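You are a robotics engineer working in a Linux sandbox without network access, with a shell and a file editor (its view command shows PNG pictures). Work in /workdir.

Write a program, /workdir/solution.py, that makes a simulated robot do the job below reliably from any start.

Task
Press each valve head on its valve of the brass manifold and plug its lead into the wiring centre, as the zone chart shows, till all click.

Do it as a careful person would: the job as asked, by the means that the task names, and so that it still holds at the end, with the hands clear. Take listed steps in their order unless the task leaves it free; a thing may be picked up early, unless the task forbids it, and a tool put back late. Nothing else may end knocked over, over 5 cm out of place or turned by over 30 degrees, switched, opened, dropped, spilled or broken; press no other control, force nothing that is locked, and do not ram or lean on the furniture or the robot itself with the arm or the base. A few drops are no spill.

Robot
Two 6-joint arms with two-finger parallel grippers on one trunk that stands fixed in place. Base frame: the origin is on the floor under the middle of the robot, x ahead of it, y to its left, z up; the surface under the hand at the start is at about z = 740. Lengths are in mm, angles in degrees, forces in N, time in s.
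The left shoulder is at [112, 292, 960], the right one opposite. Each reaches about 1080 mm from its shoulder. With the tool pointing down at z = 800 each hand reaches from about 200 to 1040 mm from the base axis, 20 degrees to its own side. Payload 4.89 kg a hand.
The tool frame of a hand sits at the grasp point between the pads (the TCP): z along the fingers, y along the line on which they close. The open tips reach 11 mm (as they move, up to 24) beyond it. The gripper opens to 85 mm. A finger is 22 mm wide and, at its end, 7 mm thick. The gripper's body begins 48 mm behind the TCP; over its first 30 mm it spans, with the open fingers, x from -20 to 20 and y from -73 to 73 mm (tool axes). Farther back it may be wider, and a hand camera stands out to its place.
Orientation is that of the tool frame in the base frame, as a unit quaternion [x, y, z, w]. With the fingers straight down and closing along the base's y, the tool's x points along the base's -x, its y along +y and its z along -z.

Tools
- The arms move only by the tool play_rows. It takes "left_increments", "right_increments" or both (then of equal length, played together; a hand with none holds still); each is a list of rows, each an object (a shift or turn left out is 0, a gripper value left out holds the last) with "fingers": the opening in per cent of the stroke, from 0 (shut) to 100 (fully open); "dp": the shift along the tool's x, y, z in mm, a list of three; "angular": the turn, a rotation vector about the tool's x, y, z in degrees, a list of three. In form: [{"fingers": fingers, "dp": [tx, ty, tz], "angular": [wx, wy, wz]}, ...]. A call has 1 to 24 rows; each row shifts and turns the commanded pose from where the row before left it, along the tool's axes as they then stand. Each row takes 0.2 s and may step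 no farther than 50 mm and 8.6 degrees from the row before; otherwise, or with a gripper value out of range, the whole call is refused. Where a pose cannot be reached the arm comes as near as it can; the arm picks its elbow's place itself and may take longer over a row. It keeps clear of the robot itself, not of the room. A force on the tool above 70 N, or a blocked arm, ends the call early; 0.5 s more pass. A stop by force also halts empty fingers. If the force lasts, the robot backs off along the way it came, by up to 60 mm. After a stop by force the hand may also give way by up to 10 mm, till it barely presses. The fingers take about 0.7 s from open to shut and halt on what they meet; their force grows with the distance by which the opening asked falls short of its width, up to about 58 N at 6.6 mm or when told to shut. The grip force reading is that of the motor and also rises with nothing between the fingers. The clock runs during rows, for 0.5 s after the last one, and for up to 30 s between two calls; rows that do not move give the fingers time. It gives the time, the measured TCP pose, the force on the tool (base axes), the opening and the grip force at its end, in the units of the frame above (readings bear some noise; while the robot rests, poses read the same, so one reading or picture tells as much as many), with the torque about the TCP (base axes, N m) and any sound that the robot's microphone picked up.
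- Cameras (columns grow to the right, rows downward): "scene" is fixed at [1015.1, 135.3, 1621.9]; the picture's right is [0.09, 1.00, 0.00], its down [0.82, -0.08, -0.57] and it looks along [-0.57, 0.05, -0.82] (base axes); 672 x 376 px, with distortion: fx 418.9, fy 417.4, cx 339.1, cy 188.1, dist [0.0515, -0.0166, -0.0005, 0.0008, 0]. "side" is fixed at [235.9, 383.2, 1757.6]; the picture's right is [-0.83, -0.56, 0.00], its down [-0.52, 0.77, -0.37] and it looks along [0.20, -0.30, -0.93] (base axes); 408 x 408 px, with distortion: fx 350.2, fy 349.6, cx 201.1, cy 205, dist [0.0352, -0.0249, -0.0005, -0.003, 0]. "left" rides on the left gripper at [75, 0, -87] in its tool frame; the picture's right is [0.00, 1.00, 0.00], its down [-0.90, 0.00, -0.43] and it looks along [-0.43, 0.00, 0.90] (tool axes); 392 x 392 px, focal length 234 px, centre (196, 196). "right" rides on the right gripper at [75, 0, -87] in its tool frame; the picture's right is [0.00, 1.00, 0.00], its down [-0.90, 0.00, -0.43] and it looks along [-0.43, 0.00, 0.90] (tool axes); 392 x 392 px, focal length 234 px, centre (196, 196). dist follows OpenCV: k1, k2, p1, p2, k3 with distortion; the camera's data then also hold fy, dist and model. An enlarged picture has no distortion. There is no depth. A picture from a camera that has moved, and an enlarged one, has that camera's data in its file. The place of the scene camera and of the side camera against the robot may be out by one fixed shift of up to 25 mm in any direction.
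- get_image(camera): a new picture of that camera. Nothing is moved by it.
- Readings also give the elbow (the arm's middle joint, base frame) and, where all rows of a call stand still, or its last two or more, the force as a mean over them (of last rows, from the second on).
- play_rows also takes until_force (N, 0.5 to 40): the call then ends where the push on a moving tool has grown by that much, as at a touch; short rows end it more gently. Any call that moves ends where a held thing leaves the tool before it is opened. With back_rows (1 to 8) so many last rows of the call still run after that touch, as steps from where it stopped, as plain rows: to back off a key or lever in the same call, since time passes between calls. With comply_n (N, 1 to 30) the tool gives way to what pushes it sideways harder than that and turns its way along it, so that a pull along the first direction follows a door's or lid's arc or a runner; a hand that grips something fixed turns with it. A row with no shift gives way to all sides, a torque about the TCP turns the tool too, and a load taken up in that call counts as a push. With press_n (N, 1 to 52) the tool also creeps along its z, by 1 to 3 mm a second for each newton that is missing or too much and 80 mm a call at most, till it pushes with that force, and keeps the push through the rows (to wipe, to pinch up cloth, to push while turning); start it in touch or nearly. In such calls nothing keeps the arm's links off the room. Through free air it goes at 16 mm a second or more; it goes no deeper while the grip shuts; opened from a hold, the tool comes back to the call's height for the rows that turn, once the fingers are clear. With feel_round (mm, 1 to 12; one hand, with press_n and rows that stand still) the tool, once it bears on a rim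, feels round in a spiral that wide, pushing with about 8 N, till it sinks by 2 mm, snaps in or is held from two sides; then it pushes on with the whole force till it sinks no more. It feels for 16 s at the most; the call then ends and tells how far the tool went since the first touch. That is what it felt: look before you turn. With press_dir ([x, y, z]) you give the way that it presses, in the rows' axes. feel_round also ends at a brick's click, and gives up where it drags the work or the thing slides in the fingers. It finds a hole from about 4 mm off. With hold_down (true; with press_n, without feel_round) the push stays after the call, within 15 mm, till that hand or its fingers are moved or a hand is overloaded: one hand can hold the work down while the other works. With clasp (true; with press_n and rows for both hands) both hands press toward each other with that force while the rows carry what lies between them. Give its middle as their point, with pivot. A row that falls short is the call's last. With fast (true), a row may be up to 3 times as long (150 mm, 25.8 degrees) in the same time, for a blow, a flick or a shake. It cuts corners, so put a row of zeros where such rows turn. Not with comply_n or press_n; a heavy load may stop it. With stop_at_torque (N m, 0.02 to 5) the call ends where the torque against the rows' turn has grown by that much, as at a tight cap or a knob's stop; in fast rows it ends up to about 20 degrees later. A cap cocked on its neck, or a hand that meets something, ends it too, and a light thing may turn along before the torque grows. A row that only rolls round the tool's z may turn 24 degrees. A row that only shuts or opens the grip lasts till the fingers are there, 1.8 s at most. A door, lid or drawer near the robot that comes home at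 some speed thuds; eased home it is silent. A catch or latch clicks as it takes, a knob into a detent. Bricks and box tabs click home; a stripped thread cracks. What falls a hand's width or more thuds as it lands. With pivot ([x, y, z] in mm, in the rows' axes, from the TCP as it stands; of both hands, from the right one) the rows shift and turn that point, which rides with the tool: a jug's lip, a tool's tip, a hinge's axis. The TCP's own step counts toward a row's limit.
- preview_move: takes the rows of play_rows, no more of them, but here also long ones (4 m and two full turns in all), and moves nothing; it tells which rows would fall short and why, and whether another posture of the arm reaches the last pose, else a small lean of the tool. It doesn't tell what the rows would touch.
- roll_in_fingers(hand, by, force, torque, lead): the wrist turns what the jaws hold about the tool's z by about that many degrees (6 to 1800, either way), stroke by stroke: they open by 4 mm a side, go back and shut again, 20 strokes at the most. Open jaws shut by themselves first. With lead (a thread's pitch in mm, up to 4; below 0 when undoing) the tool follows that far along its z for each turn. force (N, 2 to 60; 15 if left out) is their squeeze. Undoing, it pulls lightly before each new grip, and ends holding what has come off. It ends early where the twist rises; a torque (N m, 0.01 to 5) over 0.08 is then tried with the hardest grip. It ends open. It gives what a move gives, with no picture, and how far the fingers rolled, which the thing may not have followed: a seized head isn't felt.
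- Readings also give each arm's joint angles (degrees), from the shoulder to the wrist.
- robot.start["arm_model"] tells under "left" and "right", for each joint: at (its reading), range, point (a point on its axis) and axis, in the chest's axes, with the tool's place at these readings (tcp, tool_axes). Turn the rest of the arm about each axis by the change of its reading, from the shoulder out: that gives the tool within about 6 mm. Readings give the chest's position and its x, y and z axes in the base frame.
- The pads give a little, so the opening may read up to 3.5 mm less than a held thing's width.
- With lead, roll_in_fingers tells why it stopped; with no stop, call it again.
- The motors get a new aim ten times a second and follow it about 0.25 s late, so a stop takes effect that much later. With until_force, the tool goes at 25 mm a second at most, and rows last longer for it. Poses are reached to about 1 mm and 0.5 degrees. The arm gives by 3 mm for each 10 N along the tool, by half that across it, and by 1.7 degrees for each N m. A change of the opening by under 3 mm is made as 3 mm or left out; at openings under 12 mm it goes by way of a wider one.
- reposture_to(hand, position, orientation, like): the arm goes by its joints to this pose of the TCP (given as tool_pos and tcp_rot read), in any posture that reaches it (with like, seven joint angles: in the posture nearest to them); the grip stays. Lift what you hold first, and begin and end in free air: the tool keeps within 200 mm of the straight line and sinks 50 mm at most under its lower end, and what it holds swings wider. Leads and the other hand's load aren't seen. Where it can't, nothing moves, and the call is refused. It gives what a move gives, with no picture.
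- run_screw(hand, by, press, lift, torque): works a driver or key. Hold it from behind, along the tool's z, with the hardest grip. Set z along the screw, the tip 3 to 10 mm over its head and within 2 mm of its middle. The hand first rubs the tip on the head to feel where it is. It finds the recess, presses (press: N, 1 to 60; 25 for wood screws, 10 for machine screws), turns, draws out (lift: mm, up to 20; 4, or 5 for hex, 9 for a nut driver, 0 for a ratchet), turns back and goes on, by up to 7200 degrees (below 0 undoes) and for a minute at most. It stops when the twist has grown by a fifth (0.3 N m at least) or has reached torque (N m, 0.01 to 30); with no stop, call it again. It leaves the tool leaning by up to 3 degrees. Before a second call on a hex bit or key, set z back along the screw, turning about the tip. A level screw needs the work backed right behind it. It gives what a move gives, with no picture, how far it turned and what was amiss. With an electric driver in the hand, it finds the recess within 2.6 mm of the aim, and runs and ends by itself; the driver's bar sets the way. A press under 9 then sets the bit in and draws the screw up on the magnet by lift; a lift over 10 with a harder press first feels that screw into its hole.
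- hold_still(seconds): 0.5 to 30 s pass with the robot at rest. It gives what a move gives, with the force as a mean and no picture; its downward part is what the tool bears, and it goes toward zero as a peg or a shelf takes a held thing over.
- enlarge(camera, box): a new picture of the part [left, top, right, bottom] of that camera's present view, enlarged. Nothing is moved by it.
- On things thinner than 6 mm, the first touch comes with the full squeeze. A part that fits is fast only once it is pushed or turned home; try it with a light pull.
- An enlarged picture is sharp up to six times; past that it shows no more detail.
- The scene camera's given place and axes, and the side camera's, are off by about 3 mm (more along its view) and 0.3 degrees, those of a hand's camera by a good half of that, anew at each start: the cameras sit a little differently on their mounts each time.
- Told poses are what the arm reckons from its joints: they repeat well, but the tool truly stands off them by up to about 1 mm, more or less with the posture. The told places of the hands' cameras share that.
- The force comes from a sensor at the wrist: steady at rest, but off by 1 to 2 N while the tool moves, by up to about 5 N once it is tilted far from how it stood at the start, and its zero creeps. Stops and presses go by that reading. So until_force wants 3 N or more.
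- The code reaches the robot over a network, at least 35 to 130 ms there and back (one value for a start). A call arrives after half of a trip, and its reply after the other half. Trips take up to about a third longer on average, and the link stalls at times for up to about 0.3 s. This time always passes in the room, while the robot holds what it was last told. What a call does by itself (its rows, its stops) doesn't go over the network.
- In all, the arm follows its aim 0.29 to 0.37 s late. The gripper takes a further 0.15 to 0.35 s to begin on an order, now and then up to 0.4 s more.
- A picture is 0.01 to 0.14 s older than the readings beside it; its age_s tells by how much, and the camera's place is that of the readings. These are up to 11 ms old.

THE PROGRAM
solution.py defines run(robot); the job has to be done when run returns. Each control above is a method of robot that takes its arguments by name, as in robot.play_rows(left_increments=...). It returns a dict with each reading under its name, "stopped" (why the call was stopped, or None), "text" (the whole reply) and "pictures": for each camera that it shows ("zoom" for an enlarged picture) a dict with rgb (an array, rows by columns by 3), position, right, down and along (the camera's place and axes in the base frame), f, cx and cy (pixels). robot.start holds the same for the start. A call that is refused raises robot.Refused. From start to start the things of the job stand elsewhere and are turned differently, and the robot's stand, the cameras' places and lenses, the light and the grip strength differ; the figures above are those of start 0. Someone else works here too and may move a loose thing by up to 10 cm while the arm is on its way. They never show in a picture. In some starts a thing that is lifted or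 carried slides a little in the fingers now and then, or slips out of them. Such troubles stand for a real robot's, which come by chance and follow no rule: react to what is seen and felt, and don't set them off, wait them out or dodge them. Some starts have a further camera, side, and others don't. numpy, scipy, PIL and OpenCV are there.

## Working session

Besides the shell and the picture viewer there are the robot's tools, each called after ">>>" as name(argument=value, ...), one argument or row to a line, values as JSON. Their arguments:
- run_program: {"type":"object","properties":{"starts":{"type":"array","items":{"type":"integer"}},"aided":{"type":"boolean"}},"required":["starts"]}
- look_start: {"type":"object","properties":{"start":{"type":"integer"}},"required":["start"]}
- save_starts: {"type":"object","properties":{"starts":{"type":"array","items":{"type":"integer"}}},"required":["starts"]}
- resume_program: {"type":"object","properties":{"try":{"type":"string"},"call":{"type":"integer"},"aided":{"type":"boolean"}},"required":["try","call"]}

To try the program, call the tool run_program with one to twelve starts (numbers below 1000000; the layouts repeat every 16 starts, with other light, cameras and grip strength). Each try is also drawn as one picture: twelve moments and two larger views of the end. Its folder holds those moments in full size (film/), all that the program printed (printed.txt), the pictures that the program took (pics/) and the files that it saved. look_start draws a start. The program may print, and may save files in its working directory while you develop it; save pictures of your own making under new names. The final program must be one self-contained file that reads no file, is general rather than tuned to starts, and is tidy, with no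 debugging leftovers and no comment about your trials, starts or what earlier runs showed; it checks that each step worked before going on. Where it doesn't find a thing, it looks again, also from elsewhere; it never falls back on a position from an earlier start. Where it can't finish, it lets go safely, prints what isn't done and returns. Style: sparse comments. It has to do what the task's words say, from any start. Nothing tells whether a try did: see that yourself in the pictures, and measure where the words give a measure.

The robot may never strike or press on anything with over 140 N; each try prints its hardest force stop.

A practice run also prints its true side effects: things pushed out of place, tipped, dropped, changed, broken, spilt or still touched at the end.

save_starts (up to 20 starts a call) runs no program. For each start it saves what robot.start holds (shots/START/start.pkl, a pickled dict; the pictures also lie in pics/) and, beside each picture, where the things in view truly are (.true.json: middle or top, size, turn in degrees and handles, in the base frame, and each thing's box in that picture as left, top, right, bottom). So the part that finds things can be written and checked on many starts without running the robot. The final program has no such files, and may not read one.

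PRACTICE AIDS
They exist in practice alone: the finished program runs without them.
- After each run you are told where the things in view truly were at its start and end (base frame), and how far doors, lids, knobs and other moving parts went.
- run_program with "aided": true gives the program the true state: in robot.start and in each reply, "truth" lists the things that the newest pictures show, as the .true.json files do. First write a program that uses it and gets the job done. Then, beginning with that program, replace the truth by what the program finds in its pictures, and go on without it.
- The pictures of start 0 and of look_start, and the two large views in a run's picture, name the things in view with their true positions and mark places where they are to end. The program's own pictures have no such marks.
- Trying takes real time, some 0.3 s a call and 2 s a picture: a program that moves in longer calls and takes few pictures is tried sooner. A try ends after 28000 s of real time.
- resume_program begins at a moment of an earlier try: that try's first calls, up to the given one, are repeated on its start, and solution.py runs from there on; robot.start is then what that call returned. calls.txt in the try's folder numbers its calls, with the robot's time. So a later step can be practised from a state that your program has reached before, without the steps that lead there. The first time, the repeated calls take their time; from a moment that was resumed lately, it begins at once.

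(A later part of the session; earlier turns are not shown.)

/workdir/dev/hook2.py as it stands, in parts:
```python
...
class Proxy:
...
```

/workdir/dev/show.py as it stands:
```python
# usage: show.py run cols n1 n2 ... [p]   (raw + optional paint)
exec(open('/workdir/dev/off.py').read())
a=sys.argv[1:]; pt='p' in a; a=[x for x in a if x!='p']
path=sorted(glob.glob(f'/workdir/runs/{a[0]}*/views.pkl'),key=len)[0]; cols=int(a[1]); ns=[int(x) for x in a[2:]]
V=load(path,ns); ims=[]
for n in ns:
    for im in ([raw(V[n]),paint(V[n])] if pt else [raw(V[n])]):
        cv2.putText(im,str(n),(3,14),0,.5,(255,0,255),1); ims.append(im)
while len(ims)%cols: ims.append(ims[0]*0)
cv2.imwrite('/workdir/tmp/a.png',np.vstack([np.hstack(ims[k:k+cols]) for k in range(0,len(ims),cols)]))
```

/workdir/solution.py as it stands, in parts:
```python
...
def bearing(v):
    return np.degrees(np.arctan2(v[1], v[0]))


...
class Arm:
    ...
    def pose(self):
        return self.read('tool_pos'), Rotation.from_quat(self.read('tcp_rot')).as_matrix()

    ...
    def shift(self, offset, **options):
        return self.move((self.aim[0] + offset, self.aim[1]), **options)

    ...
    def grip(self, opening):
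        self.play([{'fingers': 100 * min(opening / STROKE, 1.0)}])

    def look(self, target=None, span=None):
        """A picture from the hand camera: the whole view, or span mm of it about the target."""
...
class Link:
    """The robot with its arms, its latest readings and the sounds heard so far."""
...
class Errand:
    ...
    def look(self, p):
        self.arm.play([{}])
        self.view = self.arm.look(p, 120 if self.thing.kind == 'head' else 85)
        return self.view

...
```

View /workdir/tmp/a.png

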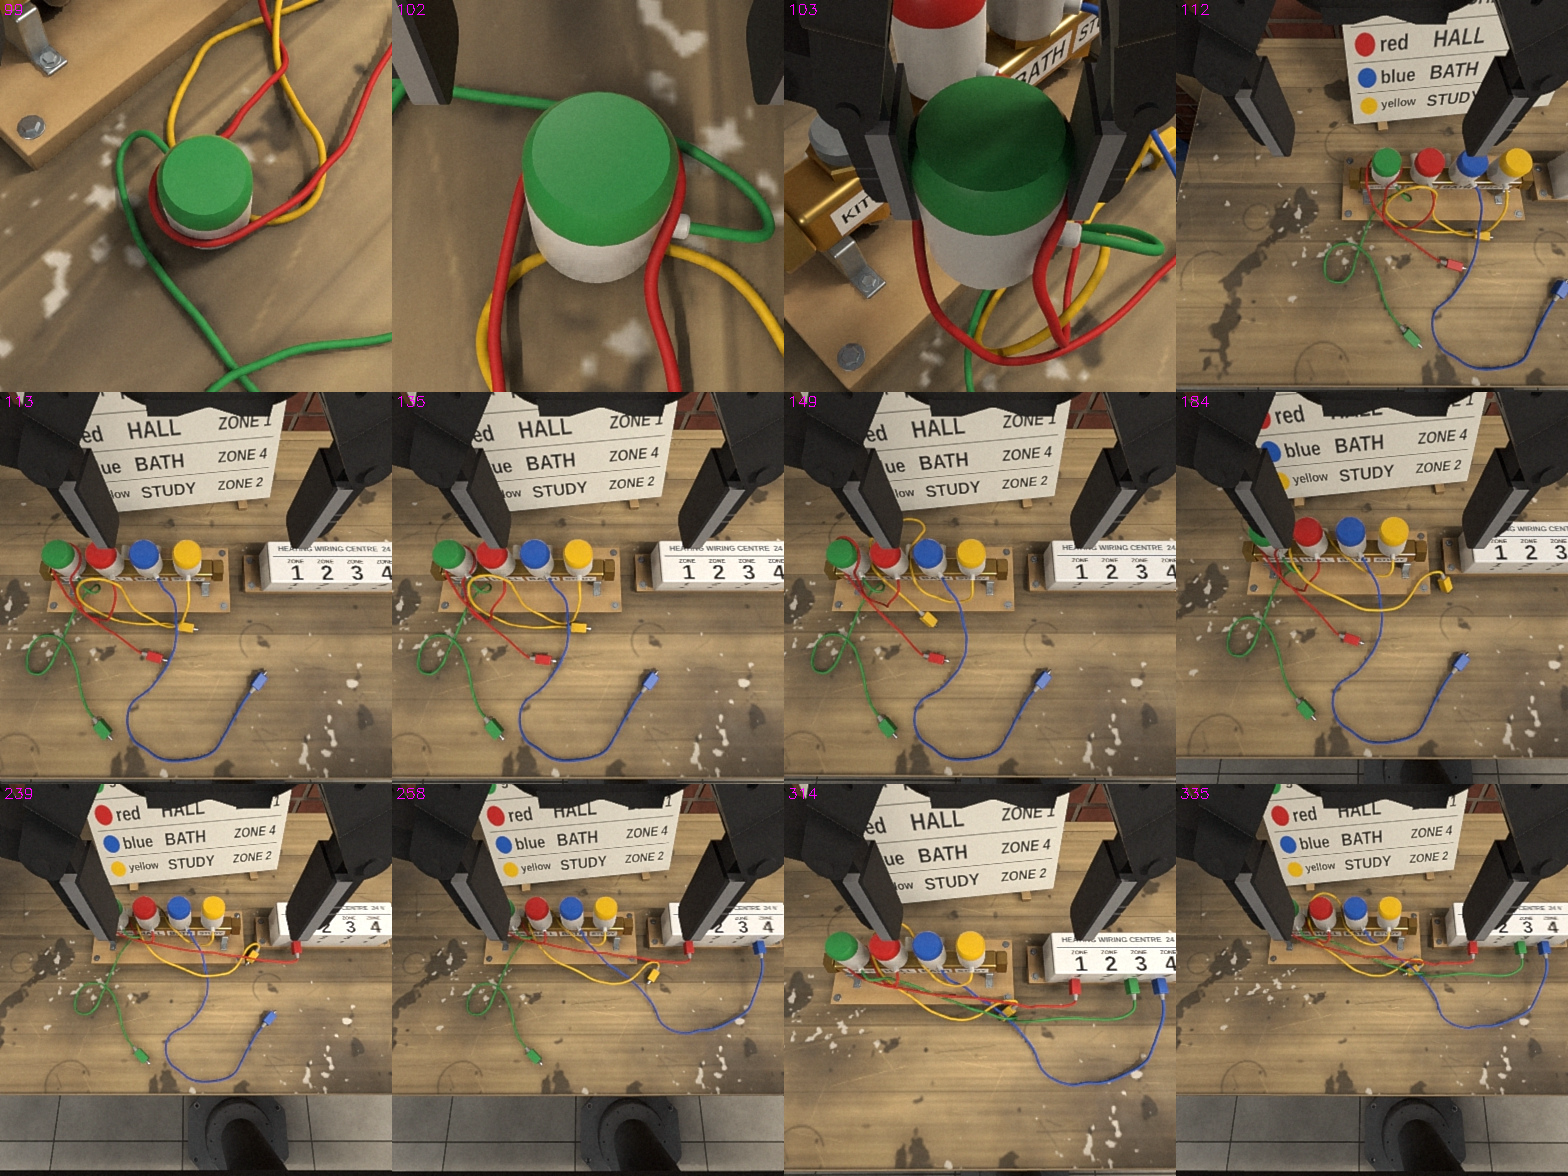

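```bash
cd /workdir; cut -c1-175 runs/024_start66/log.txt | grep -v "^find\|^way\|^survey\|: touch" | sed 's/| nominal.*//' | head -170
```

```text
__init__ @85 v26 (array([674.2, 199.4, 740. ]), array([ 648.9, -149.5,  740. ]), array([909.4,  16.1, 879. ]), np.float64(337.9500000000007), np.float64(0.11), np.float64(0.1)
======== @98 v30 head yellow
run @109 v33 [380.8  32.6 769.7] left stand cost 215 open 61 tilt 40->50 goal [528. 205. 766.]
sight_hold @119 v35 d [-0.  -0.5  2.6] ang 1.2 c 0.73 w 42.8 
run @136 v38 [515.6 208.7 789.6] right fit cost 109 open 61 tilt 15->0 goal [674.4 106.4 856. ]
sight_hold @147 v40 d [-0.4  0.  -1.4] ang 1.6 c 0.69 w 43.2 
   heard @164 snap [-1.7 -0.5 27.9]
press @164 v40 True off [1.  1.  0.8] F [-1.7 -0.5 27.9] 
======== @181 v44 head red
run @192 v47 [ 600.8 -151.7  766.3] left lay cost 237 open 70 tilt 0->0 goal [478.  305.  761.3]
sight_hold @202 v49 d [-0.2 -0.   0.9] ang -0.0 c 0.73 w 52.0 
run @217 v52 [474.2 320.7 769.7] left stand cost 94 open 61 tilt 40->50 goal [478. 305. 766.]
sight_hold @226 v54 d [-0.   0.8  3.2] ang 1.6 c 0.77 w 42.8 
run @241 v57 [477.8 303.6 785. ] left fit cost 2 open 61 tilt 0->0 goal [674.2 230.4 856. ]
sight_hold @252 v59 d [ 0.1 -0.2 -0.3] ang 0.6 c 0.74 w 42.8 
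   heard @266 snap [-1.9  2.7 18.2]
press @267 v59 True off [0.8 0.7 0.3] F [-5.   3.9 23. ] 
======== @284 v63 head blue
run @294 v66 [553.2   2.3 770.8] right stand cost 139 open 61 tilt 30->60 goal [558.  -5. 766.]
sight_hold @304 v68 d [-0.6  0.1 -0.1] ang -0.5 c 0.73 w 42.8 
run @321 v71 [558.2  -6.7 785. ] left fit cost 8 open 61 tilt 0->0 goal [674.3 168.4 856. ]
sight_hold @332 v73 d [ 1.   1.2 -0.3] ang 1.0 c 0.69 w 42.8 
press @343 v73 False off [-1.5  1.5  5.6] F [-9.1  4.3 21.6] 
   stop @344 row 4 (left hand): the held thing left the tool [-1.1  0.  -1.1]
sight_hold @346 v74 d [ 0.5  0.6 -1.4] ang 3.3 c 0.66 w 43.2 
   stop @350 row 3 (left hand): it sank and bears again, or is held from two sides [-2.9  0.3  2.6]
press @356 v74 False off [-6.4  5.5  7.3] F [-7.9 -0.3 25. ] 
sight_hold @359 v75 d [-2.1 -2.8  0.4] ang 8.3 c 0.56 w 44.4 
   stop @363 row 3 (left hand): the held thing left the tool [-2.4  0.9  4. ]
press @381 v75 False off [ 6.   3.  -7.3] F [ 3.   4.1 27.8] 
SETBACK @390 v75 the blue head does not go home
======== @404 v79 head green
run @414 v82 [465.4 108.1 769.7] right stand cost 108 open 61 tilt 40->50 goal [468.  75. 766.]
sight_hold @423 v84 d [-1.5  0.9  1.6] ang 1.6 c 0.71 w 42.4 
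run @440 v87 [469.7  72.7 785. ] left fit cost 7 open 61 tilt 0->0 goal [674.1 292.4 856. ]
sight_hold @451 v89 d [ 0.  -0.2 -0.2] ang 0.5 c 0.65 w 42.8 
   heard @466 snap [-3.5  0.5 21.7]
press @466 v89 True off [1.  0.5 0.1] F [-3.5  0.5 21.7] 
======== @483 v93 head blue
run @496 v99 [512.6 -40.3 770.8] right stand cost 228 open 61 tilt 30->60 goal [528.  15. 766.]
sight_hold @506 v101 d [0.  0.7 2.2] ang 0.0 c 0.71 w 42.4 
run @527 v107 [529.5  13.8 785. ] left fit cost 40 open 61 tilt 0->0 goal [674.3 168.4 856. ]
sight_hold @537 v109 d [-0.6  1.   0.1] ang 1.1 c 0.75 w 42.8 
   heard @556 snap [-8.4  1.4 40.7]
press @556 v109 True off [ 1.2 -0.5  0.2] F [-8.4  1.4 40.7] 
   heard @557 pop [-0.7 -0.3  4.2]
inspect @566 v111 fitted 4 
======== @579 v115 plug red
run @590 v118 [503.9 -71.3 772.1] left fit cost 13 open 34 tilt 30->30 goal [634.8 -74.5 784.4]
sight_hold @600 v120 d [ 0. -0.  0.] ang 1.2 c 0.63 w 16.0 
   heard @614 snap [-16.5  -0.8   0. ]
press @615 v120 True off [ 1.1 -1.   0.5] F [-20.8   0.1   0.6] 
======== @632 v124 plug yellow
run @643 v127 [572.2 171.  789.3] left tow cost 149 open 18 tilt 0->0 goal [498.7   2.7 785. ]
grip @647 v127 w 2.8 z 785.7 
======== @668 v131 plug yellow
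run @679 v134 [566.1 134.8 772.3] left lay cost 204 open 46 tilt 44->0 goal [528.  25. 748.]
sight_hold @689 v136 d [-0.  -2.4 -1.5] ang 0.0 c 0.69 w 28.0 
run @704 v139 [527.3  10.  771. ] left fit cost 72 open 25 tilt 42->42 goal [ 634.8 -124.5  784.4]
sight_hold @714 v141 d [0.1 0.  0.3] ang -0.3 c 0.62 w 16.0 
   heard @728 snap [-16.2  -0.8   0.9]
press @730 v141 True off [ 1.7 -0.7  0.6] F [-22.3  -0.4   1.8] 
======== @747 v145 plug blue
run @758 v148 [543.1 148.  768.4] left tow cost 125 open 18 tilt 0->0 goal [462.3 -52.7 785. ]
grip @763 v148 w 2.4 z 764.6 
======== @780 v152 plug blue
run @792 v155 [451.6 -55.8 772.1] left fit cost 22 open 34 tilt 30->30 goal [ 635.  -224.5  784.4]
SETBACK @808 v156 the blue plug is held back
======== @821 v160 plug blue
run @835 v166 [439.1 -95.3 771.7] left fit cost 53 open 34 tilt 40->20 goal [ 635.  -224.5  784.4]
SETBACK @848 v167 the blue plug is held back
======== @861 v171 plug blue
run @874 v177 [ 437.9 -106.3  770.4] right lay cost 79 open 34 tilt 21->0 goal [ 468. -125.  748.]
sight_hold @885 v179 d [-0.1  0.  -0.1] ang -0.4 c 0.64 w 16.4 
run @905 v185 [ 447.1 -129.8  777.1] left lay cost 130 open 46 tilt 27->0 goal [ 468. -125.  748.]
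sight_hold @916 v187 d [ 0.   0.6 -0.4] ang -0.0 c 0.77 w 28.0 
run @934 v193 [461.2 -83.  778. ] left tow cost 163 open 18 tilt 0->0 goal [ 550.  -184.2  785. ]
grip @940 v193 w 2.8 z 778.8 
======== @959 v197 plug blue
run @972 v203 [ 564.5 -142.3  776.1] right lay cost 179 open 37 tilt 29->0 goal [ 568. -195.  748.]
sight_hold @983 v205 d [ 0.   4.5 -3. ] ang 0.0 c 0.60 w 28.4 
   stop @984 row 1 (right hand): the held thing left the tool [-0.2  0.7  0.2]
SETBACK @987 v205 the arm was stopped on its way
======== @1000 v209 plug blue
run @1014 v215 [ 585.3 -142.   790.9] right tow cost 240 open 18 tilt 0->0 goal [ 550.2 -234.5  785. ]
grip @1019 v215 w 2.4 z 788.3 
======== @1036 v219 plug blue
run @1049 v225 [ 578.8 -145.1  771.6] left fit cost 107 open 34 tilt 12->12 goal [ 635.  -224.5  784.4]
SETBACK @1064 v226 the blue plug is held back
======== @1077 v230 head blue
run @1091 v236 [674.6 168.1 876.9] left fit cost 83 open 61 tilt 4->0 goal [674.3 168.4 856. ]
sight_hold @1104 v238 d [-0.2 -0.2 -0.3] ang -2.0 c 0.68 w 42.4 
press @1115 v238 False off [0.  1.1 6.3] F [-5.2  4.3 22. ] 
sight_hold @1118 v239 d [-0.1 -0.1  0.2] ang -1.5 c 0.73 w 42.4 
press @1129 v239 False off [-4.   2.1  5. ] F [-4.5  5.2 28.7] 
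sight_hold @1132 v240 d [0.1 0.1 0.4] ang -0.5 c 0.74 w 42.4 
   stop @1149 row 1 (left hand): the held thing left the tool [-1.3 -0.7  2.4]
press @1149 v240 False off [-0.6  1.2 -8.7] F [-1.3 -0.7  2.4] 
SETBACK @1157 v240 the blue head does not go home
======== @1170 v244 head blue
run @1184 v250 [567.3 165.6 789.8] left fit cost 113 open 61 tilt 17->0 goal [674.3 168.4 856. ]
sight_hold @1195 v252 d [-0.2  0.2 -1.1] ang 1.6 c 0.73 w 42.8 
   heard @1214 snap [-7.9  3.5 41.1]
press @1214 v252 True off [0.7 0.2 0.5] F [-7.9  3.5 41.1] 
   heard @1216 pop [-0.5  0.1  0.9]
inspect @1232 v256 fitted 6 
======== @1245 v260 plug blue
run @1258 v266 [539.9  -6.4 772.1] right fit cost 218 open 34 tilt 30->30 goal [ 635.  -224.5  784.4]
SETBACK @1271 v267 the blue plug is held back
======== @1286 v271 plug blue
run @1301 v277 [521.4  13.4 791.4] right tow cost 250 open 18 tilt 0->0 goal [ 505.2 -135.1  785. ]
grip @1305 v277 w 3.2 z 787.5 
======== @1325 v281 plug blue
run @1339 v287 [ 465.4 -107.   773.2] right lay cost 259 open 37 tilt 39->0 goal [ 498. -145.  748.]
sight_hold @1350 v289 d [ 0. -0. -0.] ang -0.0 c 0.66 w 28.0 
run @1370 v295 [ 504.6 -122.1  772.7] left fit cost 220 open 25 tilt 15->12 goal [ 635.  -224.5  784.4]
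SETBACK @1377 v296 something is in the way of the blue plug
======== @1391 v300 plug blue
run @1406 v306 [ 500.6 -134.9  772.7] left lay cost 226 open 34 tilt 16->0 goal [ 508. -135.  748.]
grip @1411 v307 w 0.4 z 782.2 
SETBACK @1414 v307 the fingers did not close cleanly on the blue plug
======== @1427 v311 plug blue
run @1440 v317 [536.8 -48.2 771. ] right tow cost 275 open 18 tilt 0->0 goal [ 553.  -245.3  785. ]
grip @1444 v317 w 2.4 z 767.2 
======== @1461 v321 plug blue
run @1474 v327 [ 566.1 -245.6  780.9] left lay cost 278 open 37 tilt 7->0 goal [ 568. -245.  748.]
sight_hold @1485 v329 d [ 0.   1.  -0.6] ang -0.0 c 0.63 w 28.4 
run @1505 v335 [ 550.5 -220.5  772.8] right tow cost 302 open 18 tilt 0->0 goal [ 496.2 -159.4  785. ]
SETBACK @1510 v335 something is in the way of the blue lead
======== @1524 v339 plug blue
run @1538 v345 [ 566.6 -251.7  778.4] right lay cost 309 open 37 tilt 19->0 goal [ 568. -245.  748.]
sight_hold @1549 v347 d [ 0.  -0.3  0.2] ang 0.0 c 0.70 w 28.0 
run @1567 v353 [ 549.7 -222.1  776.2] right tow cost 338 open 18 tilt 0->0 goal [ 478.4 -186.3  785. ]
grip @1572 v353 w 0.0 z 782.0 
======== @1590 v357 plug blue
run @1605 v363 [ 566.4 -251.9  779.1] right lay cost 346 open 37 tilt 17->0 goal [ 568. -245.  748.]
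sight_hold @1615 v365 d [0.  0.3 0.2] ang 0.0 c 0.77 w 28.0 
run @1633 v371 [ 556.  -208.7  772.7] right tow cost 375 open 18 tilt 0->0 goal [ 500.3 -144.7  785. ]
grip @1637 v371 w 2.0 z 768.8 
======== @1655 v375 plug blue
run @1669 v381 [ 490.6 -162.1  770.1] right fit cost 292 open 34 tilt 51->30 goal [ 635.  -224.5  784.4]
SETBACK @1675 v382 the blue plug is no longer where it was
======== @1688 v386 plug blue
run @1701 v392 [ 518.5 -176.   771.6] left fit cost 329 open 34 tilt 12->12 goal [ 635.  -224.5  784.4]
SETBACK @1708 v393 the blue plug is no longer where it was
======== @1721 v397 plug green
run @1732 v400 [458.  136.2 768. ] left fit cost 35 open 25 tilt 42->42 goal [ 634.9 -174.5  784.4]
sight_hold @1742 v402 d [ 0.1 -0.   0.5] ang -0.1 c 0.57 w 16.0 
   heard @1757 snap [-20.3  -0.4  -1.7]
press @1758 v402 True off [ 0.8 -1.   0. ] F [-26.    1.1   0.2] 
======== @1776 v406 plug blue
run @1791 v412 [ 504.5 -194.6  775.1] left lay cost 384 open 37 tilt 35->0 goal [ 508. -175.  748.]
sight_hold @1801 v414 d [-0.   0.2 -0.1] ang 0.0 c 0.74 w 28.0 
run @1819 v420 [ 483.5 -160.   770.6] left tow cost 411 open 18 tilt 0->0 goal [ 563.9 -256.1  785. ]
SETBACK @1824 v420 something is in the way of the blue lead
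======== @1838 v424 plug blue
run @1851 v430 [ 500.4 -190.9  774.3] right lay cost 416 open 37 tilt 35->0 goal [ 508. -175.  748.]
sight_hold @1862 v432 d [-0.   0.9  0.6] ang -0.0 c 0.77 w 28.0 
run @1881 v438 [ 479.1 -165.1  783.6] left tow cost 450 open 18 tilt 0->0 goal [ 554.7 -261.4  785. ]
grip @1887 v438 w 0.0 z 786.3 
======== @1907 v442 plug blue
run @1920 v448 [ 498.1 -183.3  778.8] right lay cost 461 open 37 tilt 17->0 goal [ 498. -175.  748.]
sight_hold @1932 v450 d [ 0.  -0.4  0.3] ang 0.0 c 0.77 w 28.0 
run @1952 v456 [ 481.  -148.7  771.1] left tow cost 476 open 18 tilt 0->0 goal [ 557.7 -264.4  785. ]
grip @1956 v456 w 2.4 z 767.8 
======== @1976 v460 plug blue
run @1989 v466 [ 569.  -123.9  766.8] right tow cost 543 open 18 tilt 0->0 goal [ 406.4 -148.2  785. ]
grip @1994 v466 w 3.2 z 764.0 
======== @2013 v470 plug blue
run @2027 v476 [ 544.1 -167.8  777.8] right tow cost 569 open 18 tilt 0->0 goal [ 553.2 -275.   785. ]
```

```bash
cd /workdir; grep -n "^33[2-9] \|^34[0-9] \|^54[0-9] \|^55[0-9] \|^560 \|^120[0-9] \|^121[0-9] " runs/024_start66/trace.txt | cut -d: -f2- | cut -c1-150; tail -32 runs/024_start66/log.txt | cut -c1-150 | grep -v "^find\|^FIX"; python3 dev/show.py 024_start66 4 60 72 73 74 90 108 109 110 112 149 157 227
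```

```text
333 594 move l 5 {'until_force': 11} [673.7 168.  895.4] F [-1.7  0.4 -0.7] w 42.8  
334 596 move l 3 {'until_force': 6} [673.8 168.  889.6] F [-1.1  0.3 -0.5] w 42.8  
335 596 move l 2 {'until_force': 6} [673.7 168.2 885.6] F [-1.   0.1  0.1] w 42.8  
336 597 move l 1  [673.7 168.1 883.5] F [-0.9  0.4  0.2] w 42.8  
337 598 move l 1  [673.6 168.3 882.2] F [-0.5  0.4 -0.1] w 42.8  
338 599 move l 1  [673.5 168.2 880.8] F [-1.1 -0.6  1.1] w 42.8  
339 600 move l 1  [673.3 168.2 878.9] F [-1.8 -0.5  0.8] w 42.8  
340 601 move l 1  [673.  168.3 878.6] F [-2.6  0.1  4.3] w 42.8  
341 602 move l 1  [673.1 168.2 878.6] F [-5.   1.1  9.2] w 42.8  
342 603 move l 1  [673.  168.3 878.6] F [-6.   1.9 11.6] w 42.8  
343 604 move l 1  [672.4 169.4 881.1] F [-9.1  4.3 21.6] w 43.2  
344 605 move l 4  [672.  169.3 898.2] F [-1.1  0.  -1.1] w 43.2 stopped in row 4 (left hand): the held thing left the tool; the commanded pose is now 
345 606 sight_hold l 1  [671.9 169.4 897.8] F [-0.9  0.1 -0.9] w 43.2  
347 607 move l 1 {'until_force': 11} [673.9 168.4 896.2] F [-1.4  0.1 -1. ] w 42.8  
348 608 move l 3 {'until_force': 6} [674.3 168.3 889.4] F [-0.9  0.4 -0.3] w 42.8  
349 609 move l 2 {'until_force': 6} [673.4 167.5 885.4] F [-1.   0.4 -0.6] w 42.8  
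540 955 move l 2 {'until_force': 6} [673.8 168.8 886.8] F [-1.3  0.2  0.9] w 42.8  
541 956 move l 1  [674.3 169.3 885.7] F [-1.2  0.2  3.8] w 42.8  
542 956 move l 1  [674.5 168.9 885.1] F [-0.5  0.8  5.3] w 42.8  
543 957 move l 1  [675.3 168.6 884.4] F [-1.3  0.2  7.2] w 42.8  
544 958 move l 1  [675.1 169.1 883.4] F [-1.  -0.3  9.3] w 42.8  
545 959 move l 1  [674.3 168.6 882.8] F [-1.6  0.3 11.3] w 42.8  
546 960 move l 1  [674.6 168.4 881.6] F [-2.1  0.3 13.8] w 42.8  
547 961 move l 1  [674.6 168.4 880. ] F [-1.4 -0.4 13.2] w 42.8  
548 962 move l 1  [675.  168.3 878.9] F [-2.3  0.1 15.9] w 42.8  
549 962 move l 1  [675.  168.3 877.3] F [-1.3 -0.3 16.2] w 42.8  
550 963 move l 1  [675.  168.3 877.1] F [-1.9  0.1 20.2] w 42.8  
551 964 move l 1  [675.  168.4 876.9] F [-2.4  0.3 22.3] w 42.8  
552 965 move l 1  [675.1 168.3 876.8] F [-3.1  0.4 26.4] w 42.8  
553 966 move l 1  [675.1 168.3 876.8] F [-4.3  0.9 30.6] w 42.8  
554 967 move l 1  [675.  168.2 876.5] F [-4.8  1.1 33. ] w 42.8  
555 968 move l 1  [675.1 168.2 876.4] F [-5.6  1.2 36.9] w 42.8  
556 968 move l 1  [675.3 168.3 875.6] F [-8.4  1.4 40.7] w 42.8  snap
557 969 move l 1  [675.  167.9 876.1] F [-0.7 -0.3  4.2] w 42.8  pop
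558 971 g l 1  [675.1 168.  876.1] F [-0.6  0.   0.2] w 58.8  
559 974 move l 3 {'until_force': 7} [674.8 168.5 933.9] F [-0.5  0.2 -0.4] w 58.8  
560 975 move l 1 {'until_force': 7} [674.8 168.8 935. ] F [-0.6  0.2 -0.5] w 58.8  
1200 2131 move l 1  [673.8 168.5 882.5] F [-3.5  0.8  2.7] w 42.8  
1201 2132 move l 1  [673.8 168.7 882.4] F [-1.9  0.2  5.2] w 42.8  
1202 2133 move l 1  [674.  168.6 882.1] F [-3.   0.5  8.9] w 42.8  
1203 2134 move l 1  [674.6 168.3 881.2] F [-2.8  0.6 10.9] w 42.8  
1204 2135 move l 1  [674.8 168.4 878.7] F [-2.5  0.9 10.8] w 42.8  
1205 2136 move l 1  [674.7 168.4 878.2] F [-0.7 -0.5 12.1] w 42.8  
1206 2137 move l 1  [674.6 168.5 877.7] F [-1.2 -0.2 15.1] w 42.8  
1207 2137 move l 1  [674.8 168.5 877.4] F [-1.8  0.2 18.8] w 42.4  
1208 2138 move l 1  [674.9 168.4 877.5] F [-2.9  0.9 21.8] w 42.4  
1209 2139 move l 1  [674.9 168.4 877.3] F [-3.4  2.6 25.9] w 42.4  
1210 2140 move l 1  [674.8 168.4 876.7] F [-4.8  0.8 28. ] w 42.4  
1211 2141 move l 1  [674.7 168.2 876.5] F [-4.9  2.8 32.6] w 42.4  
1212 2142 move l 1  [674.8 168.3 876.3] F [-6.7  1.5 36.7] w 42.4  
1213 2143 move l 1  [674.8 168.2 876.2] F [-6.   3.7 38.9] w 42.4  
1214 2143 move l 1  [674.9 168.8 875.3] F [-7.9  3.5 41.1] w 42.4  snap
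1215 2144 move l 1  [674.8 168.9 875.3] F [-2.1  0.6  5.9] w 42.4  
1216 2146 g l 1  [674.6 168.8 875.4] F [-0.5  0.1  0.9] w 58.4  pop
1217 2150 move l 4 {'until_force': 7} [674.4 168.9 933.5] F [-0.4  0.1 -0.1] w 58.4  
1218 2150 move l 1 {'until_force': 7} [674.5 169.  934.5] F [-0.5 -0.1  0.5] w 58.4  
1219 2154 move l 14  [ 370.2  660.6 1078.2] F [-0.5 -0.7  1.1] w 58.4  
survey @1976 v460 bp [ 627 -184  749] t76 
======== @1976 v460 plug blue
run @1989 v466 [ 569.  -123.9  766.8] right tow cost 543 open 18 tilt 0->0 goal [ 406.4 -148.2  785. ]
   stop @1992 row 5 (right hand): touch [-0.8  1.3 -0.1]
grip @1994 v466 w 3.2 z 764.0 
   stop @1995 row 7 (right hand): touch [ 3.4  1.2 -0.9]
   stop @1997 row 2 (right hand): touch [ 7.7  0.1 -2.4]
survey @2013 v470 bp [ 569 -175  748] t90 
======== @2013 v470 plug blue
run @2027 v476 [ 544.1 -167.8  777.8] right tow cost 569 open 18 tilt 0->0 goal [ 553.2 -275.   785. ]
   stop @2030 row 3 (right hand): touch [-1.2  1.8  0.8]
grip @2032 v476 w 0.0 z 782.3 
survey @2050 v480 bp [ 571 -177  748] t90 
======== @2050 v480 plug blue
run @2064 v486 [ 570.  -173.7  780.3] right lay cost 586 open 46 tilt 5->0 goal [ 538. -215.  748.]
way @2071 v487 z 960 for 190 
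   stop @2072 row 7 (right hand): touch [-0.6  2.5 -4.1]
   stop @2074 row 8 (right hand): touch [-0.2  2.3  0.6]
SETBACK @2077 v487 the blue plug is held back
survey @2091 v491 bp [ 572 -176  748] t90 
======== @2091 v491 plug blue
run @2104 v497 [ 560.5 -174.5  773.7] left fit cost 292 open 25 tilt 22->12 goal [ 635.  -224.5  784.4]
sight_hold @2114 v499 d [-1.5 -0.  -1.5] ang 7.1 c 0.55 w 17.2 | nominal  | seen  
   heard @2128 snap [-18.5   2.7   1.5]
press @2129 v499 True off [ 0.6 -0.6  0.1] F [-22.8   3.7   1.6] 
inspect @2149 v503 fitted 8 
calls 2150 views 503
```

View /workdir/tmp/a.png

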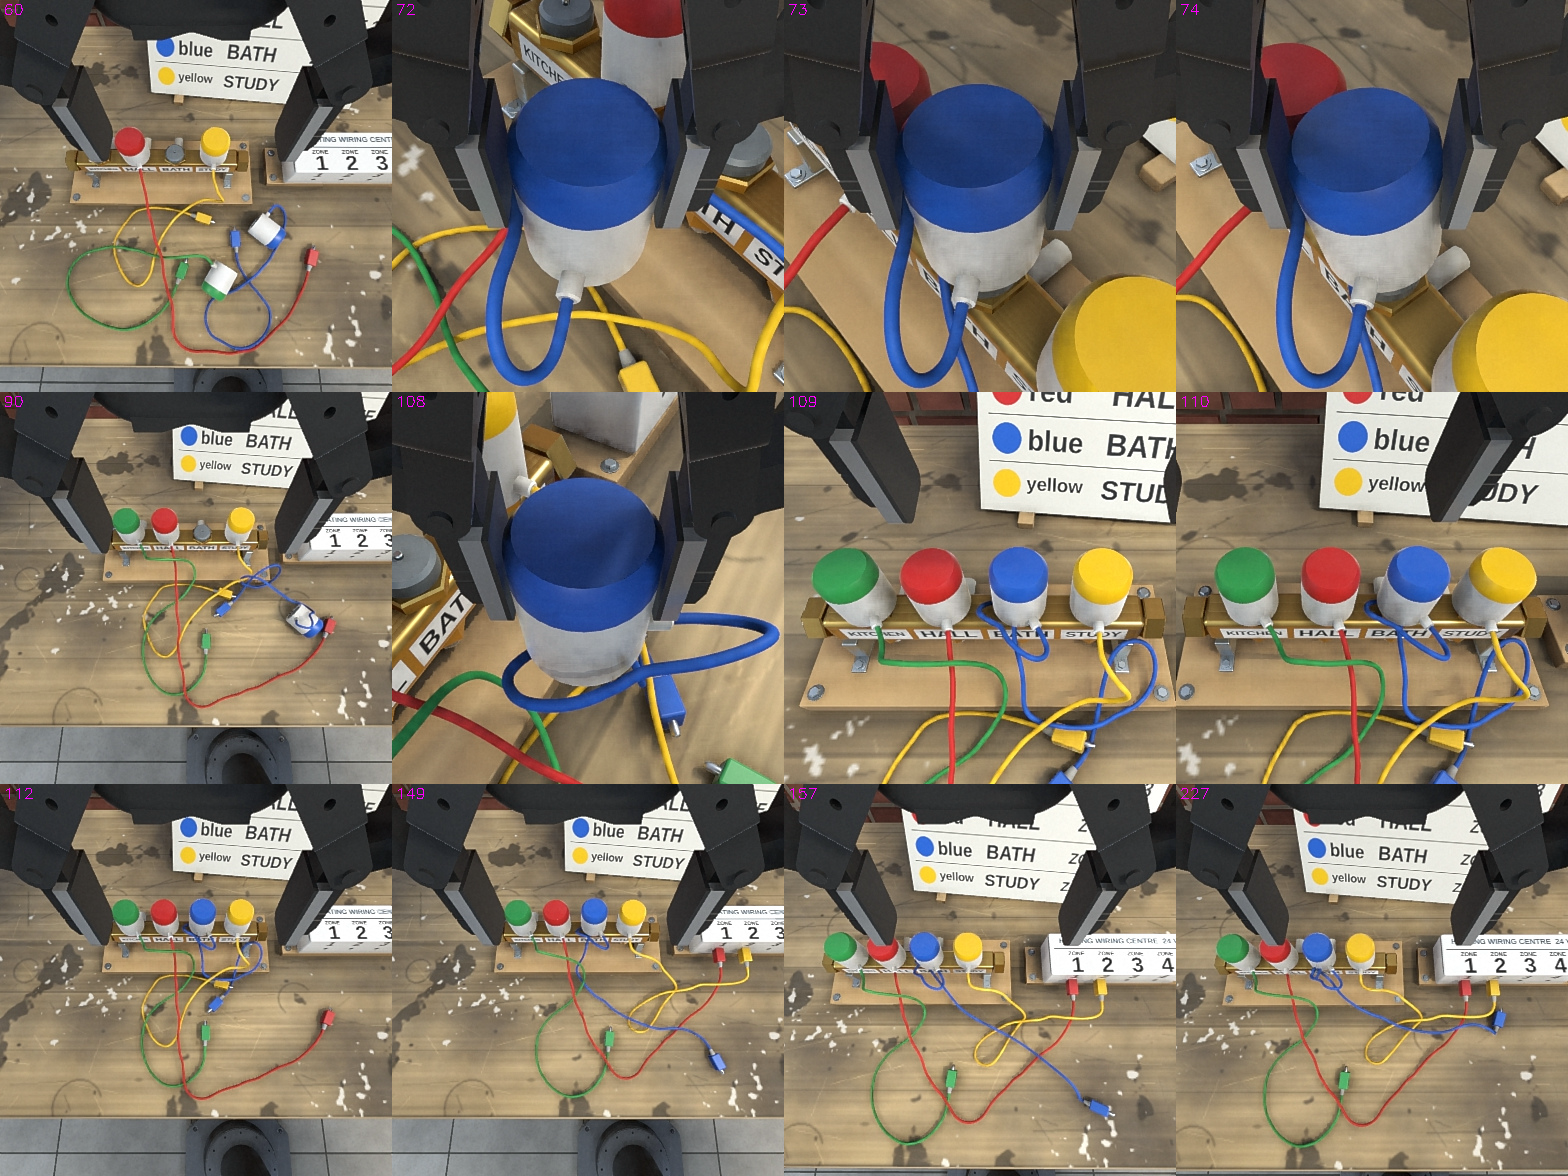

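```bash
cd /workdir; grep -n "70 N\|above\|blocked" runs/024_start73/trace.txt | cut -c1-260; cut -c1-175 runs/024_start73/log.txt | grep -B14 -A6 "the force on\|above\|blocked\|overload" | sed 's/| nominal.*//' | head -90
```

```text
press @593 v118 True off [ 2.5 -0.1  0.4] F [-23.7   2.8   1.6] 
survey @610 v122 gp [390 243 748] t90 m0.53; bp [482 -36 748] t90 
======== @610 v122 plug blue
find @619 v125 blue plug [480.9 -35.7 748. ] tilt 90 ax -180 ex 0 m 0.91  
run @620 v125 [487.4 -35.6 771.6] right fit cost 129 open 34 tilt 12->12 goal [ 585.3 -225.2  784.4]
   stop @627 row 6 (right hand): touch [ 3.   6.2 -0.4]
   heard @627 thud [ 3.   6.2 -0.4]
SETBACK @630 v126 the blue plug slipped
survey @643 v130 gp [390 242 748] t90 m0.58; bp [540  75 748] t90 m0.49 
======== @643 v130 plug blue
find @655 v136 blue plug [540.2  74.  748. ] tilt 90 ax 109 ex 0 m 0.78  
run @656 v136 [562.1   1.7 766.5] left tow cost 134 open 18 tilt 0->0 goal [396.9  95.7 785. ]
   stop @659 row 5 (left hand): touch [-0.2  0.   0.3]
grip @661 v136 w 2.9 z 765.0 
   stop @666 row 8 (left hand): the force on the tool passed its limit at 93 N (the [  8.8 -20.1 -16. ]
escape @668 v136 done 
   stop @669 row 4 (left hand): the force on the tool passed its limit at 83 N (the [ 0.9 -0.4 -0.5]
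   heard @669 pop [ 0.9 -0.4 -0.5]
survey @669 v136 SETBACK the arm was stopped on its way
inspect @685 v140 fitted 5 
survey @698 v144 yh [533  36 768] t110; gp [390 243 748] t90 m0.52; bp [482 144 748] t90 m0.48 
======== @698 v144 head yellow
find @710 v150 yellow head [533.6  37.3 768.3] tilt 111 ax -155 ex 120 m 0.84  
```

```bash
cd /workdir; for d in runs/0{16,18,21,23,24}_*; do n=$(grep -c "held back" $d/log.txt); p=$(grep -c "pop" $d/log.txt); if [ $n -gt 0 -o $p -gt 0 ]; then echo "$d: $(grep "held back\|pop\|^press.*True\|^=====\|^inspect" $d/log.txt | sed 's/======== @[0-9]* v[0-9]* \(.\)[a-z]* \(.\).*/\2\1/; s/SETBACK.*/SNAG/; s/.*pop.*/POP/; s/press.*/ok;/; s/inspect.*fitted \(.\).*/I\1/' | tr '\n' ' ' | cut -c1-330)"; fi; done
```

```text
runs/016_start0: yh ok; rh bh ok; rh ok; gh ok; rp ok; yp ok; bp SNAG bp ok; gp ok; I8 
runs/016_start14: gh ok; yh ok; rh ok; bh ok; rp ok; yp yp ok; bp ok; gp SNAG gp ok; I8 
runs/016_start2: yh ok; rh ok; bh ok; gh ok; rp ok; yp ok; bp bp ok; gp ok; I8 rh ok; bp SNAG bp I8 
runs/016_start3: bh ok; yh ok; rh ok; gh gh ok; rp ok; yp yp SNAG yp ok; bp ok; gp ok; I8 
runs/016_start5: yh ok; bh ok; rh ok; gh ok; rp ok; yp SNAG yp ok; bp bp ok; gp ok; I8 
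runs/016_start8: yh ok; rh bh ok; rh ok; gh ok; rp ok; yp yp ok; bp ok; gp SNAG gp gp SNAG gp gp SNAG gp SNAG gp gp SNAG gp gp 
runs/018_start34: yh ok; rh ok; bh ok; gh ok; rp ok; yp ok; bp ok; gp gp ok; I8 gh POP ok; I7 bp POP ok; I8 
runs/018_start35: bh ok; yh ok; rh ok; gh ok; rp ok; yp yp yp yp yp ok; bp ok; gp SNAG gp ok; I8 
runs/018_start41: gh ok; yh ok; rh ok; bh ok; rp ok; yp yp yp yp yp ok; bp ok; gp ok; I8 gh POP ok; I7 bp POP ok; I8 
runs/018_start46: gh ok; yh ok; rh ok; bh ok; rp ok; yp SNAG yp yp yp ok; bp ok; gp ok; I8 
runs/018_start8: yh ok; rh ok; bh ok; gh ok; rp ok; yp yp ok; bp ok; gp ok; I8 gh gh POP ok; I7 bp POP ok; I8 
runs/021_start48: yh ok; rh ok; bh ok; gh gh gh ok; rp ok; yp SNAG yp yp yp bp ok; yp yp ok; gp ok; I8 
runs/021_start51: bh ok; yh ok; rh rh ok; gh gh SNAG gh gh ok; rp ok; yp yp yp yp yp yp yp yp yp yp yp yp yp yp yp yp bp SNAG bp ok; gp ok; I7 
runs/021_start52: yh rh yh ok; bh ok; rh gh rh rh rh SNAG rh ok; rp ok; yp ok; bp ok; gp ok; I8 
runs/021_start53: yh ok; bh ok; rh ok; gh ok; rp ok; yp yp ok; bp SNAG bp bp bp ok; gp gp gp gp gp gp gp gp ok; I8 
runs/021_start55: gh ok; yh ok; rh ok; bh ok; rp ok; yp SNAG yp yp ok; bp ok; gp ok; I8 
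runs/023_start68: yh ok; rh bh ok; rh gh ok; rh rh rh POP SNAG I2 bh bh ok; rh ok; rp ok; yp yp ok; bp ok; gp ok; I8 
runs/023_start69: yh ok; bh ok; rh ok; gh ok; rp ok; yp ok; bp SNAG bp bp ok; gp ok; I8 
runs/024_start66: yh ok; rh ok; bh gh ok; bh ok; POP I4 rp ok; yp yp ok; bp bp SNAG bp SNAG bp bp bp bp SNAG bh bh ok; POP I6 bp SNAG bp bp bp bp bp bp bp bp bp gp ok; bp bp bp bp bp bp SNAG bp ok; I8 
runs/024_start73: gh ok; yh ok; rh ok; bh ok; rp ok; yp yp yp ok; bp bp POP I5 yh SNAG yh ok; bp ok; gp ok; I8 
runs/024_start80: yh SNAG rh ok; yh ok; bh ok; gh ok; rp SNAG rp SNAG rp SNAG rh POP ok; I4 yp SNAG yp rp SNAG yp rp SNAG yp SNAG rp ok; yp bp ok; yp SNAG yh yh yh POP ok; I6 gp ok; yp yp yp I7 
runs/024_start99: bh ok; yh ok; rh SNAG gh ok; rh ok; rp rp ok; yp yp yp ok; bp SNAG bp bp ok; gp ok; I8 
```

```bash
cd /workdir; grep "^6[2-7][0-9] " runs/024_start73/trace.txt | sed -n '1,200p' | grep -v sight | cut -c1-190 | sed -n '1,8p;28,48p'; python3 dev/show.py 024_start73 4 119 120 125 127 128 131 133 135 136 138 141 142
```

```text
621 1025 move r 23  [500.7 -35.2 829.9] F [0.2 0.1 0.8] w 34.6  
622 1026 check_place r 1  [500.7 -35.5 830.1] F [0.3 0.3 0.6] w 34.6  
624 1029 move r 12 {'until_force': 6} [488.3 -35.6 771.7] F [0.1 0.2 0.9] w 34.6  
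625 1030 g r 1  [488.4 -35.4 772.1] F [0.1 0.7 1.3] w 15.8  
626 1036 move r 6 {'until_force': 11} [487.6 -36.  890.2] F [ 0.2 -1.  -0.1] w 15.8  
627 1038 move r 24 {'until_force': 11} [501. -71. 890.] F [ 3.   6.2 -0.4] w 1.4 stopped in row 6 (right hand): the force on the tool changed by as much as was asked; the commanded pose now 
628 1041 g r 1  [501.9 -69.9 889.5] F [ 0.8 -0.9  0.8] w 32.4  
629 1044 move r 4 {'until_force': 7} [506.5 -72.8 949.3] F [ 0.4 -0.8 -0.5] w 32.4  
660 1090 move l 1  [562.5   1.3 765. ] F [0.5 0.  0.3] w 17.6  
661 1091 g l 1  [562.5   1.3 765. ] F [0.3 0.4 0.1] w 2.9  
662 1102 move l 15 {'until_force': 10} [397.2  96.4 784.7] F [0.7 0.2 0.8] w 2.9  
663 1104 g l 1  [397.2  96.4 784.7] F [0.9 0.2 0.6] w 20.2  
664 1107 move l 3 {'until_force': 7} [396.3  96.3 844.1] F [ 0.1  0.1 -0.7] w 20.2  
665 1111 move l 5 {'until_force': 7} [397.1  95.8 934.3] F [ 2.6  0.2 -1.4] w 19.4  
666 1114 move l 11  [488.2 192.3 997.3] F [  8.8 -20.1 -16. ] w 85.3 stopped in row 8 (left hand): the force on the tool passed its limit at 93 N (the readings are from after the stop); the 
668 1117 move l 6 {'until_force': 25} [ 479.6  169.1 1026. ] F [ 5.4 -1.9 -8. ] w 85.0  
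669 1118 move l 4  [ 511.2  220.2 1039.8] F [ 0.9 -0.4 -0.5] w 85.3 stopped in row 4 (left hand): the force on the tool passed its limit at 83 N (the readings are from after the stop); the c
670 1121 move l 11  [ 371.6  660.4 1076.8] F [0.5 0.2 0.3] w 85.3  
671 1122 move l 1  [ 370.7  660.  1079.6] F [ 0.4  0.2 -0.3] w 85.3  
672 1125 move r 13  [ 530.5 -149.1  937.8] F [ 0.  -0.5  0.9] w 85.3  
673 1126 inspect r 1  [ 530.6 -150.5  937.7] F [ 0.4 -0.1  0.3] w 85.3  
675 1127 move r 3  [531.6 -50.2 937.6] F [ 1.3 -1.   0.5] w 85.3  
676 1128 inspect r 1  [531.9 -50.7 937.8] F [ 1.1 -1.1  0.5] w 85.3  
678 1132 move r 15  [ 368.2 -660.2 1078.1] F [0.  0.2 0.2] w 85.3  
679 1133 move r 1  [ 370.3 -659.9 1079.7] F [ 0.5 -1.1  0. ] w 85.3  
```

View /workdir/tmp/a.png

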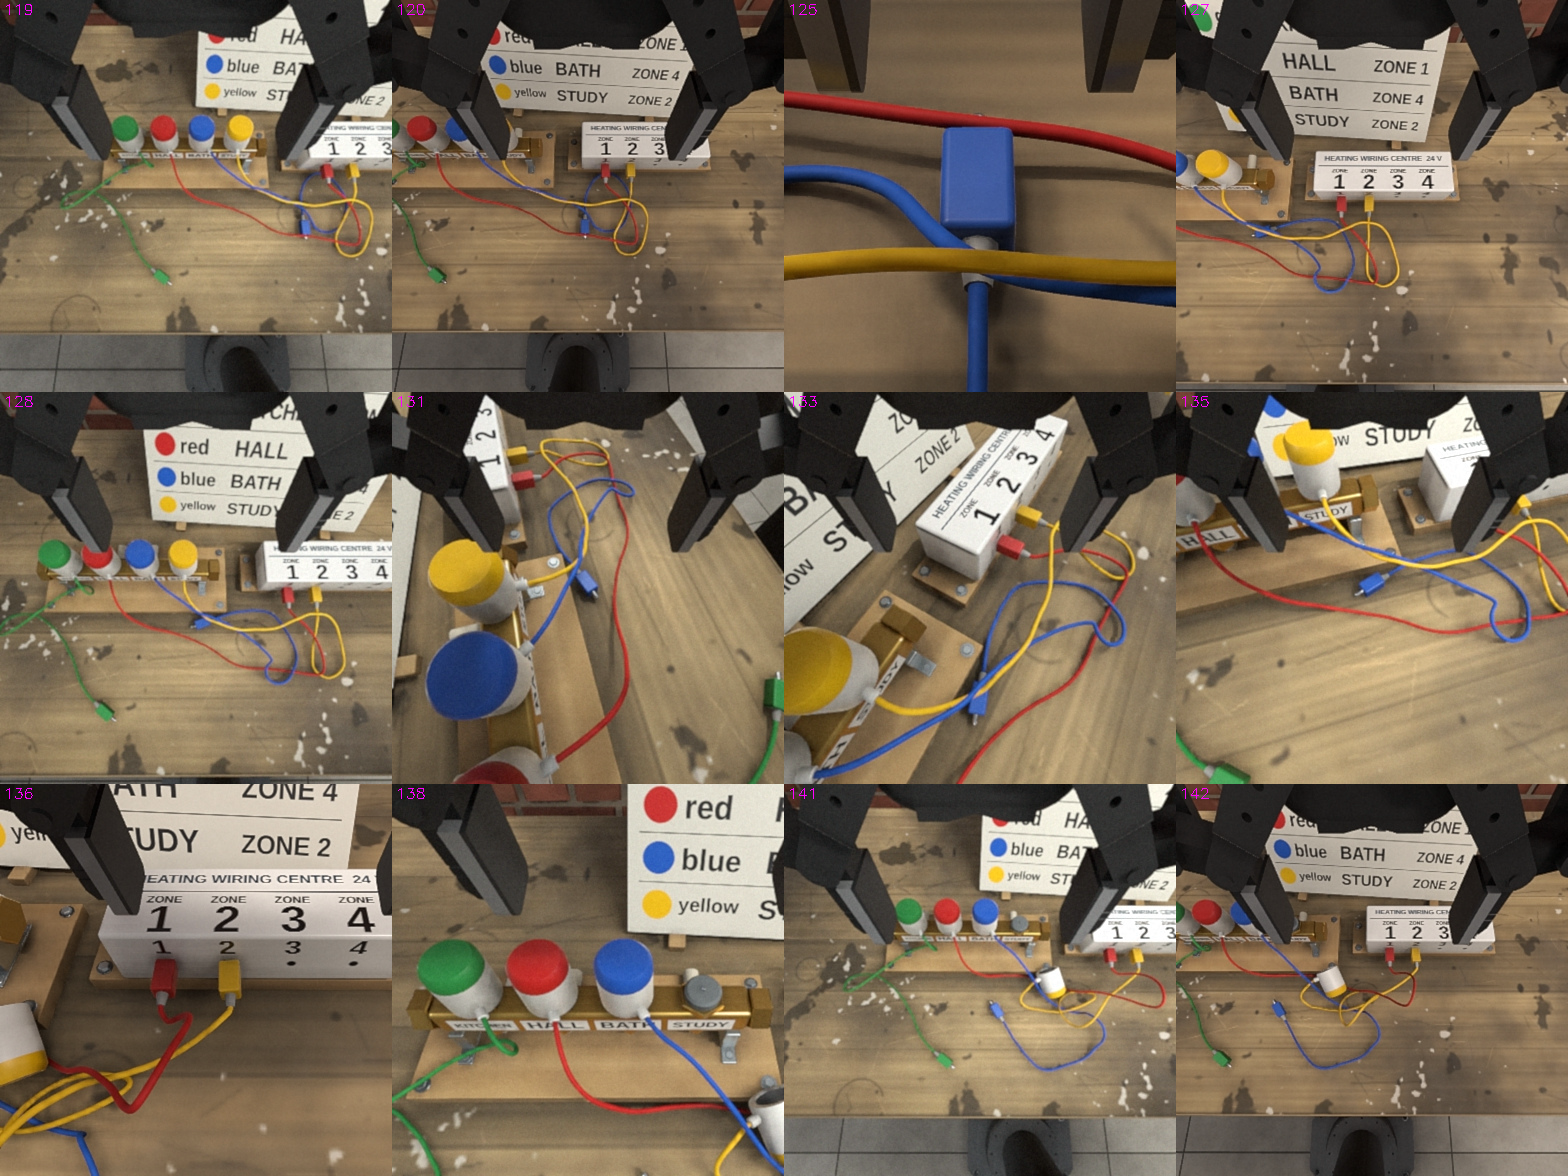

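```bash
cd /workdir; cat > tmp/x1.py <<'E'

def run(robot):
    link = Link(Proxy(robot)); arm = link.left
    def shot(n):
        v = arm.look(); cv2.imwrite(f'x{n}_h.png', np.asarray(v.picture['rgb'])[::-1, ::-1, ::-1])
        c = robot.start['pictures'].get('scene') or robot.get_image(camera='scene')['pictures']['scene']
        q = arm.pose[0] - c['position']; u = c['cx'] + c['f'] * (q @ c['right']) / (q @ c['along']); w = c['cy'] + c['f'] * (q @ c['down']) / (q @ c['along'])
        z = robot.enlarge(camera='scene', box=[int(u - 60), int(w - 50), int(u + 60), int(w + 70)])['pictures']['zoom']
        cv2.imwrite(f'x{n}_s.png', np.asarray(z['rgb'])[..., ::-1]); print(n, arm.pose[0], arm.force, arm.width, bearing(arm.pose[1][:, 1]))
    shot(0)
    arm.grip(85); shot(1)
    print(arm.shift(Z * 120, step=20, until_force=7)); shot(2)
E
cat src/*.py dev/hook2.py tmp/x1.py > solution.py
```

```text
(no output)
```

>>> resume_program(
  try="024_start73",
  call=665,
)

```text
start 73: the program ran to its end; ended at 1119 s after 11 calls; force stops 0; side effects: none; picture: runs/025_start73/film.png
truly, at the start (base frame, mm): green valve lead middle [388.0, 351.0, 744.0]; green valve head middle [317.0, 198.0, 761.0], turned -4.0 degrees; green zone plug middle [396.0, 218.0, 748.0], turned 179.0 degrees; red valve lead middle [354.0, -37.0, 742.0]; red valve head middle [395.0, 50.0, 761.0], turned 99.0 degrees; red zone plug middle [510.0, -34.0, 748.0], turned 0.0 degrees; blue valve lead middle [334.0, -122.0, 740.0]; blue valve head middle [456.0, 14.0, 761.0], turned 165.0 degrees; blue zone plug middle [408.0, -34.0, 748.0], turned 0.0 degrees; yellow valve lead middle [491.0, 294.0, 743.0]; yellow valve head middle [447.0, 134.0, 766.0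], turned 159.0 degrees; yellow zone plug middle [499.0, 124.0, 748.0], turned 159.0 degrees; zone chart middle [808.0, -36.0, 876.0], turned -94.0 degrees
truly, at the end (base frame, mm): green valve lead middle [535.0, 344.0, 765.0]; green valve head middle [625.0, 293.0, 856.0], turned -58.0 degrees; green zone plug middle [389.0, 242.0, 748.0], turned 143.0 degrees; red valve lead middle [508.0, 24.0, 770.0]; red valve head middle [625.0, 231.0, 856.0], turned -73.0 degrees; red zone plug middle [585.0, -75.0, 784.0], turned -89.0 degrees; blue valve lead middle [445.0, 65.0, 770.0]; blue valve head middle [625.0, 169.0, 856.0], turned -58.0 degrees; blue zone plug middle [483.0, 144.0, 750.0], turned 98.0 degrees; yellow valve lead middle [478.0, 7.0, 781.0]; yellow valve head middle [625.0, 107.0, 856.0], turned -89.0 degrees; yellow zone plug middle [586.0, -125.0, 784.0], turned -91.0 degrees
0 [397.1  95.8 934.3] [ 2.6  0.2 -1.4] 19.4 9.083442432074014
1 [396.7  96.1 934.6] [ 0.5  0.4 -0.3] 85.3 8.599015176975833
None
2 [ 397.1   96.5 1054.8] [ 0.4  0.7 -0.3] 85.3 8.599015176975833
```

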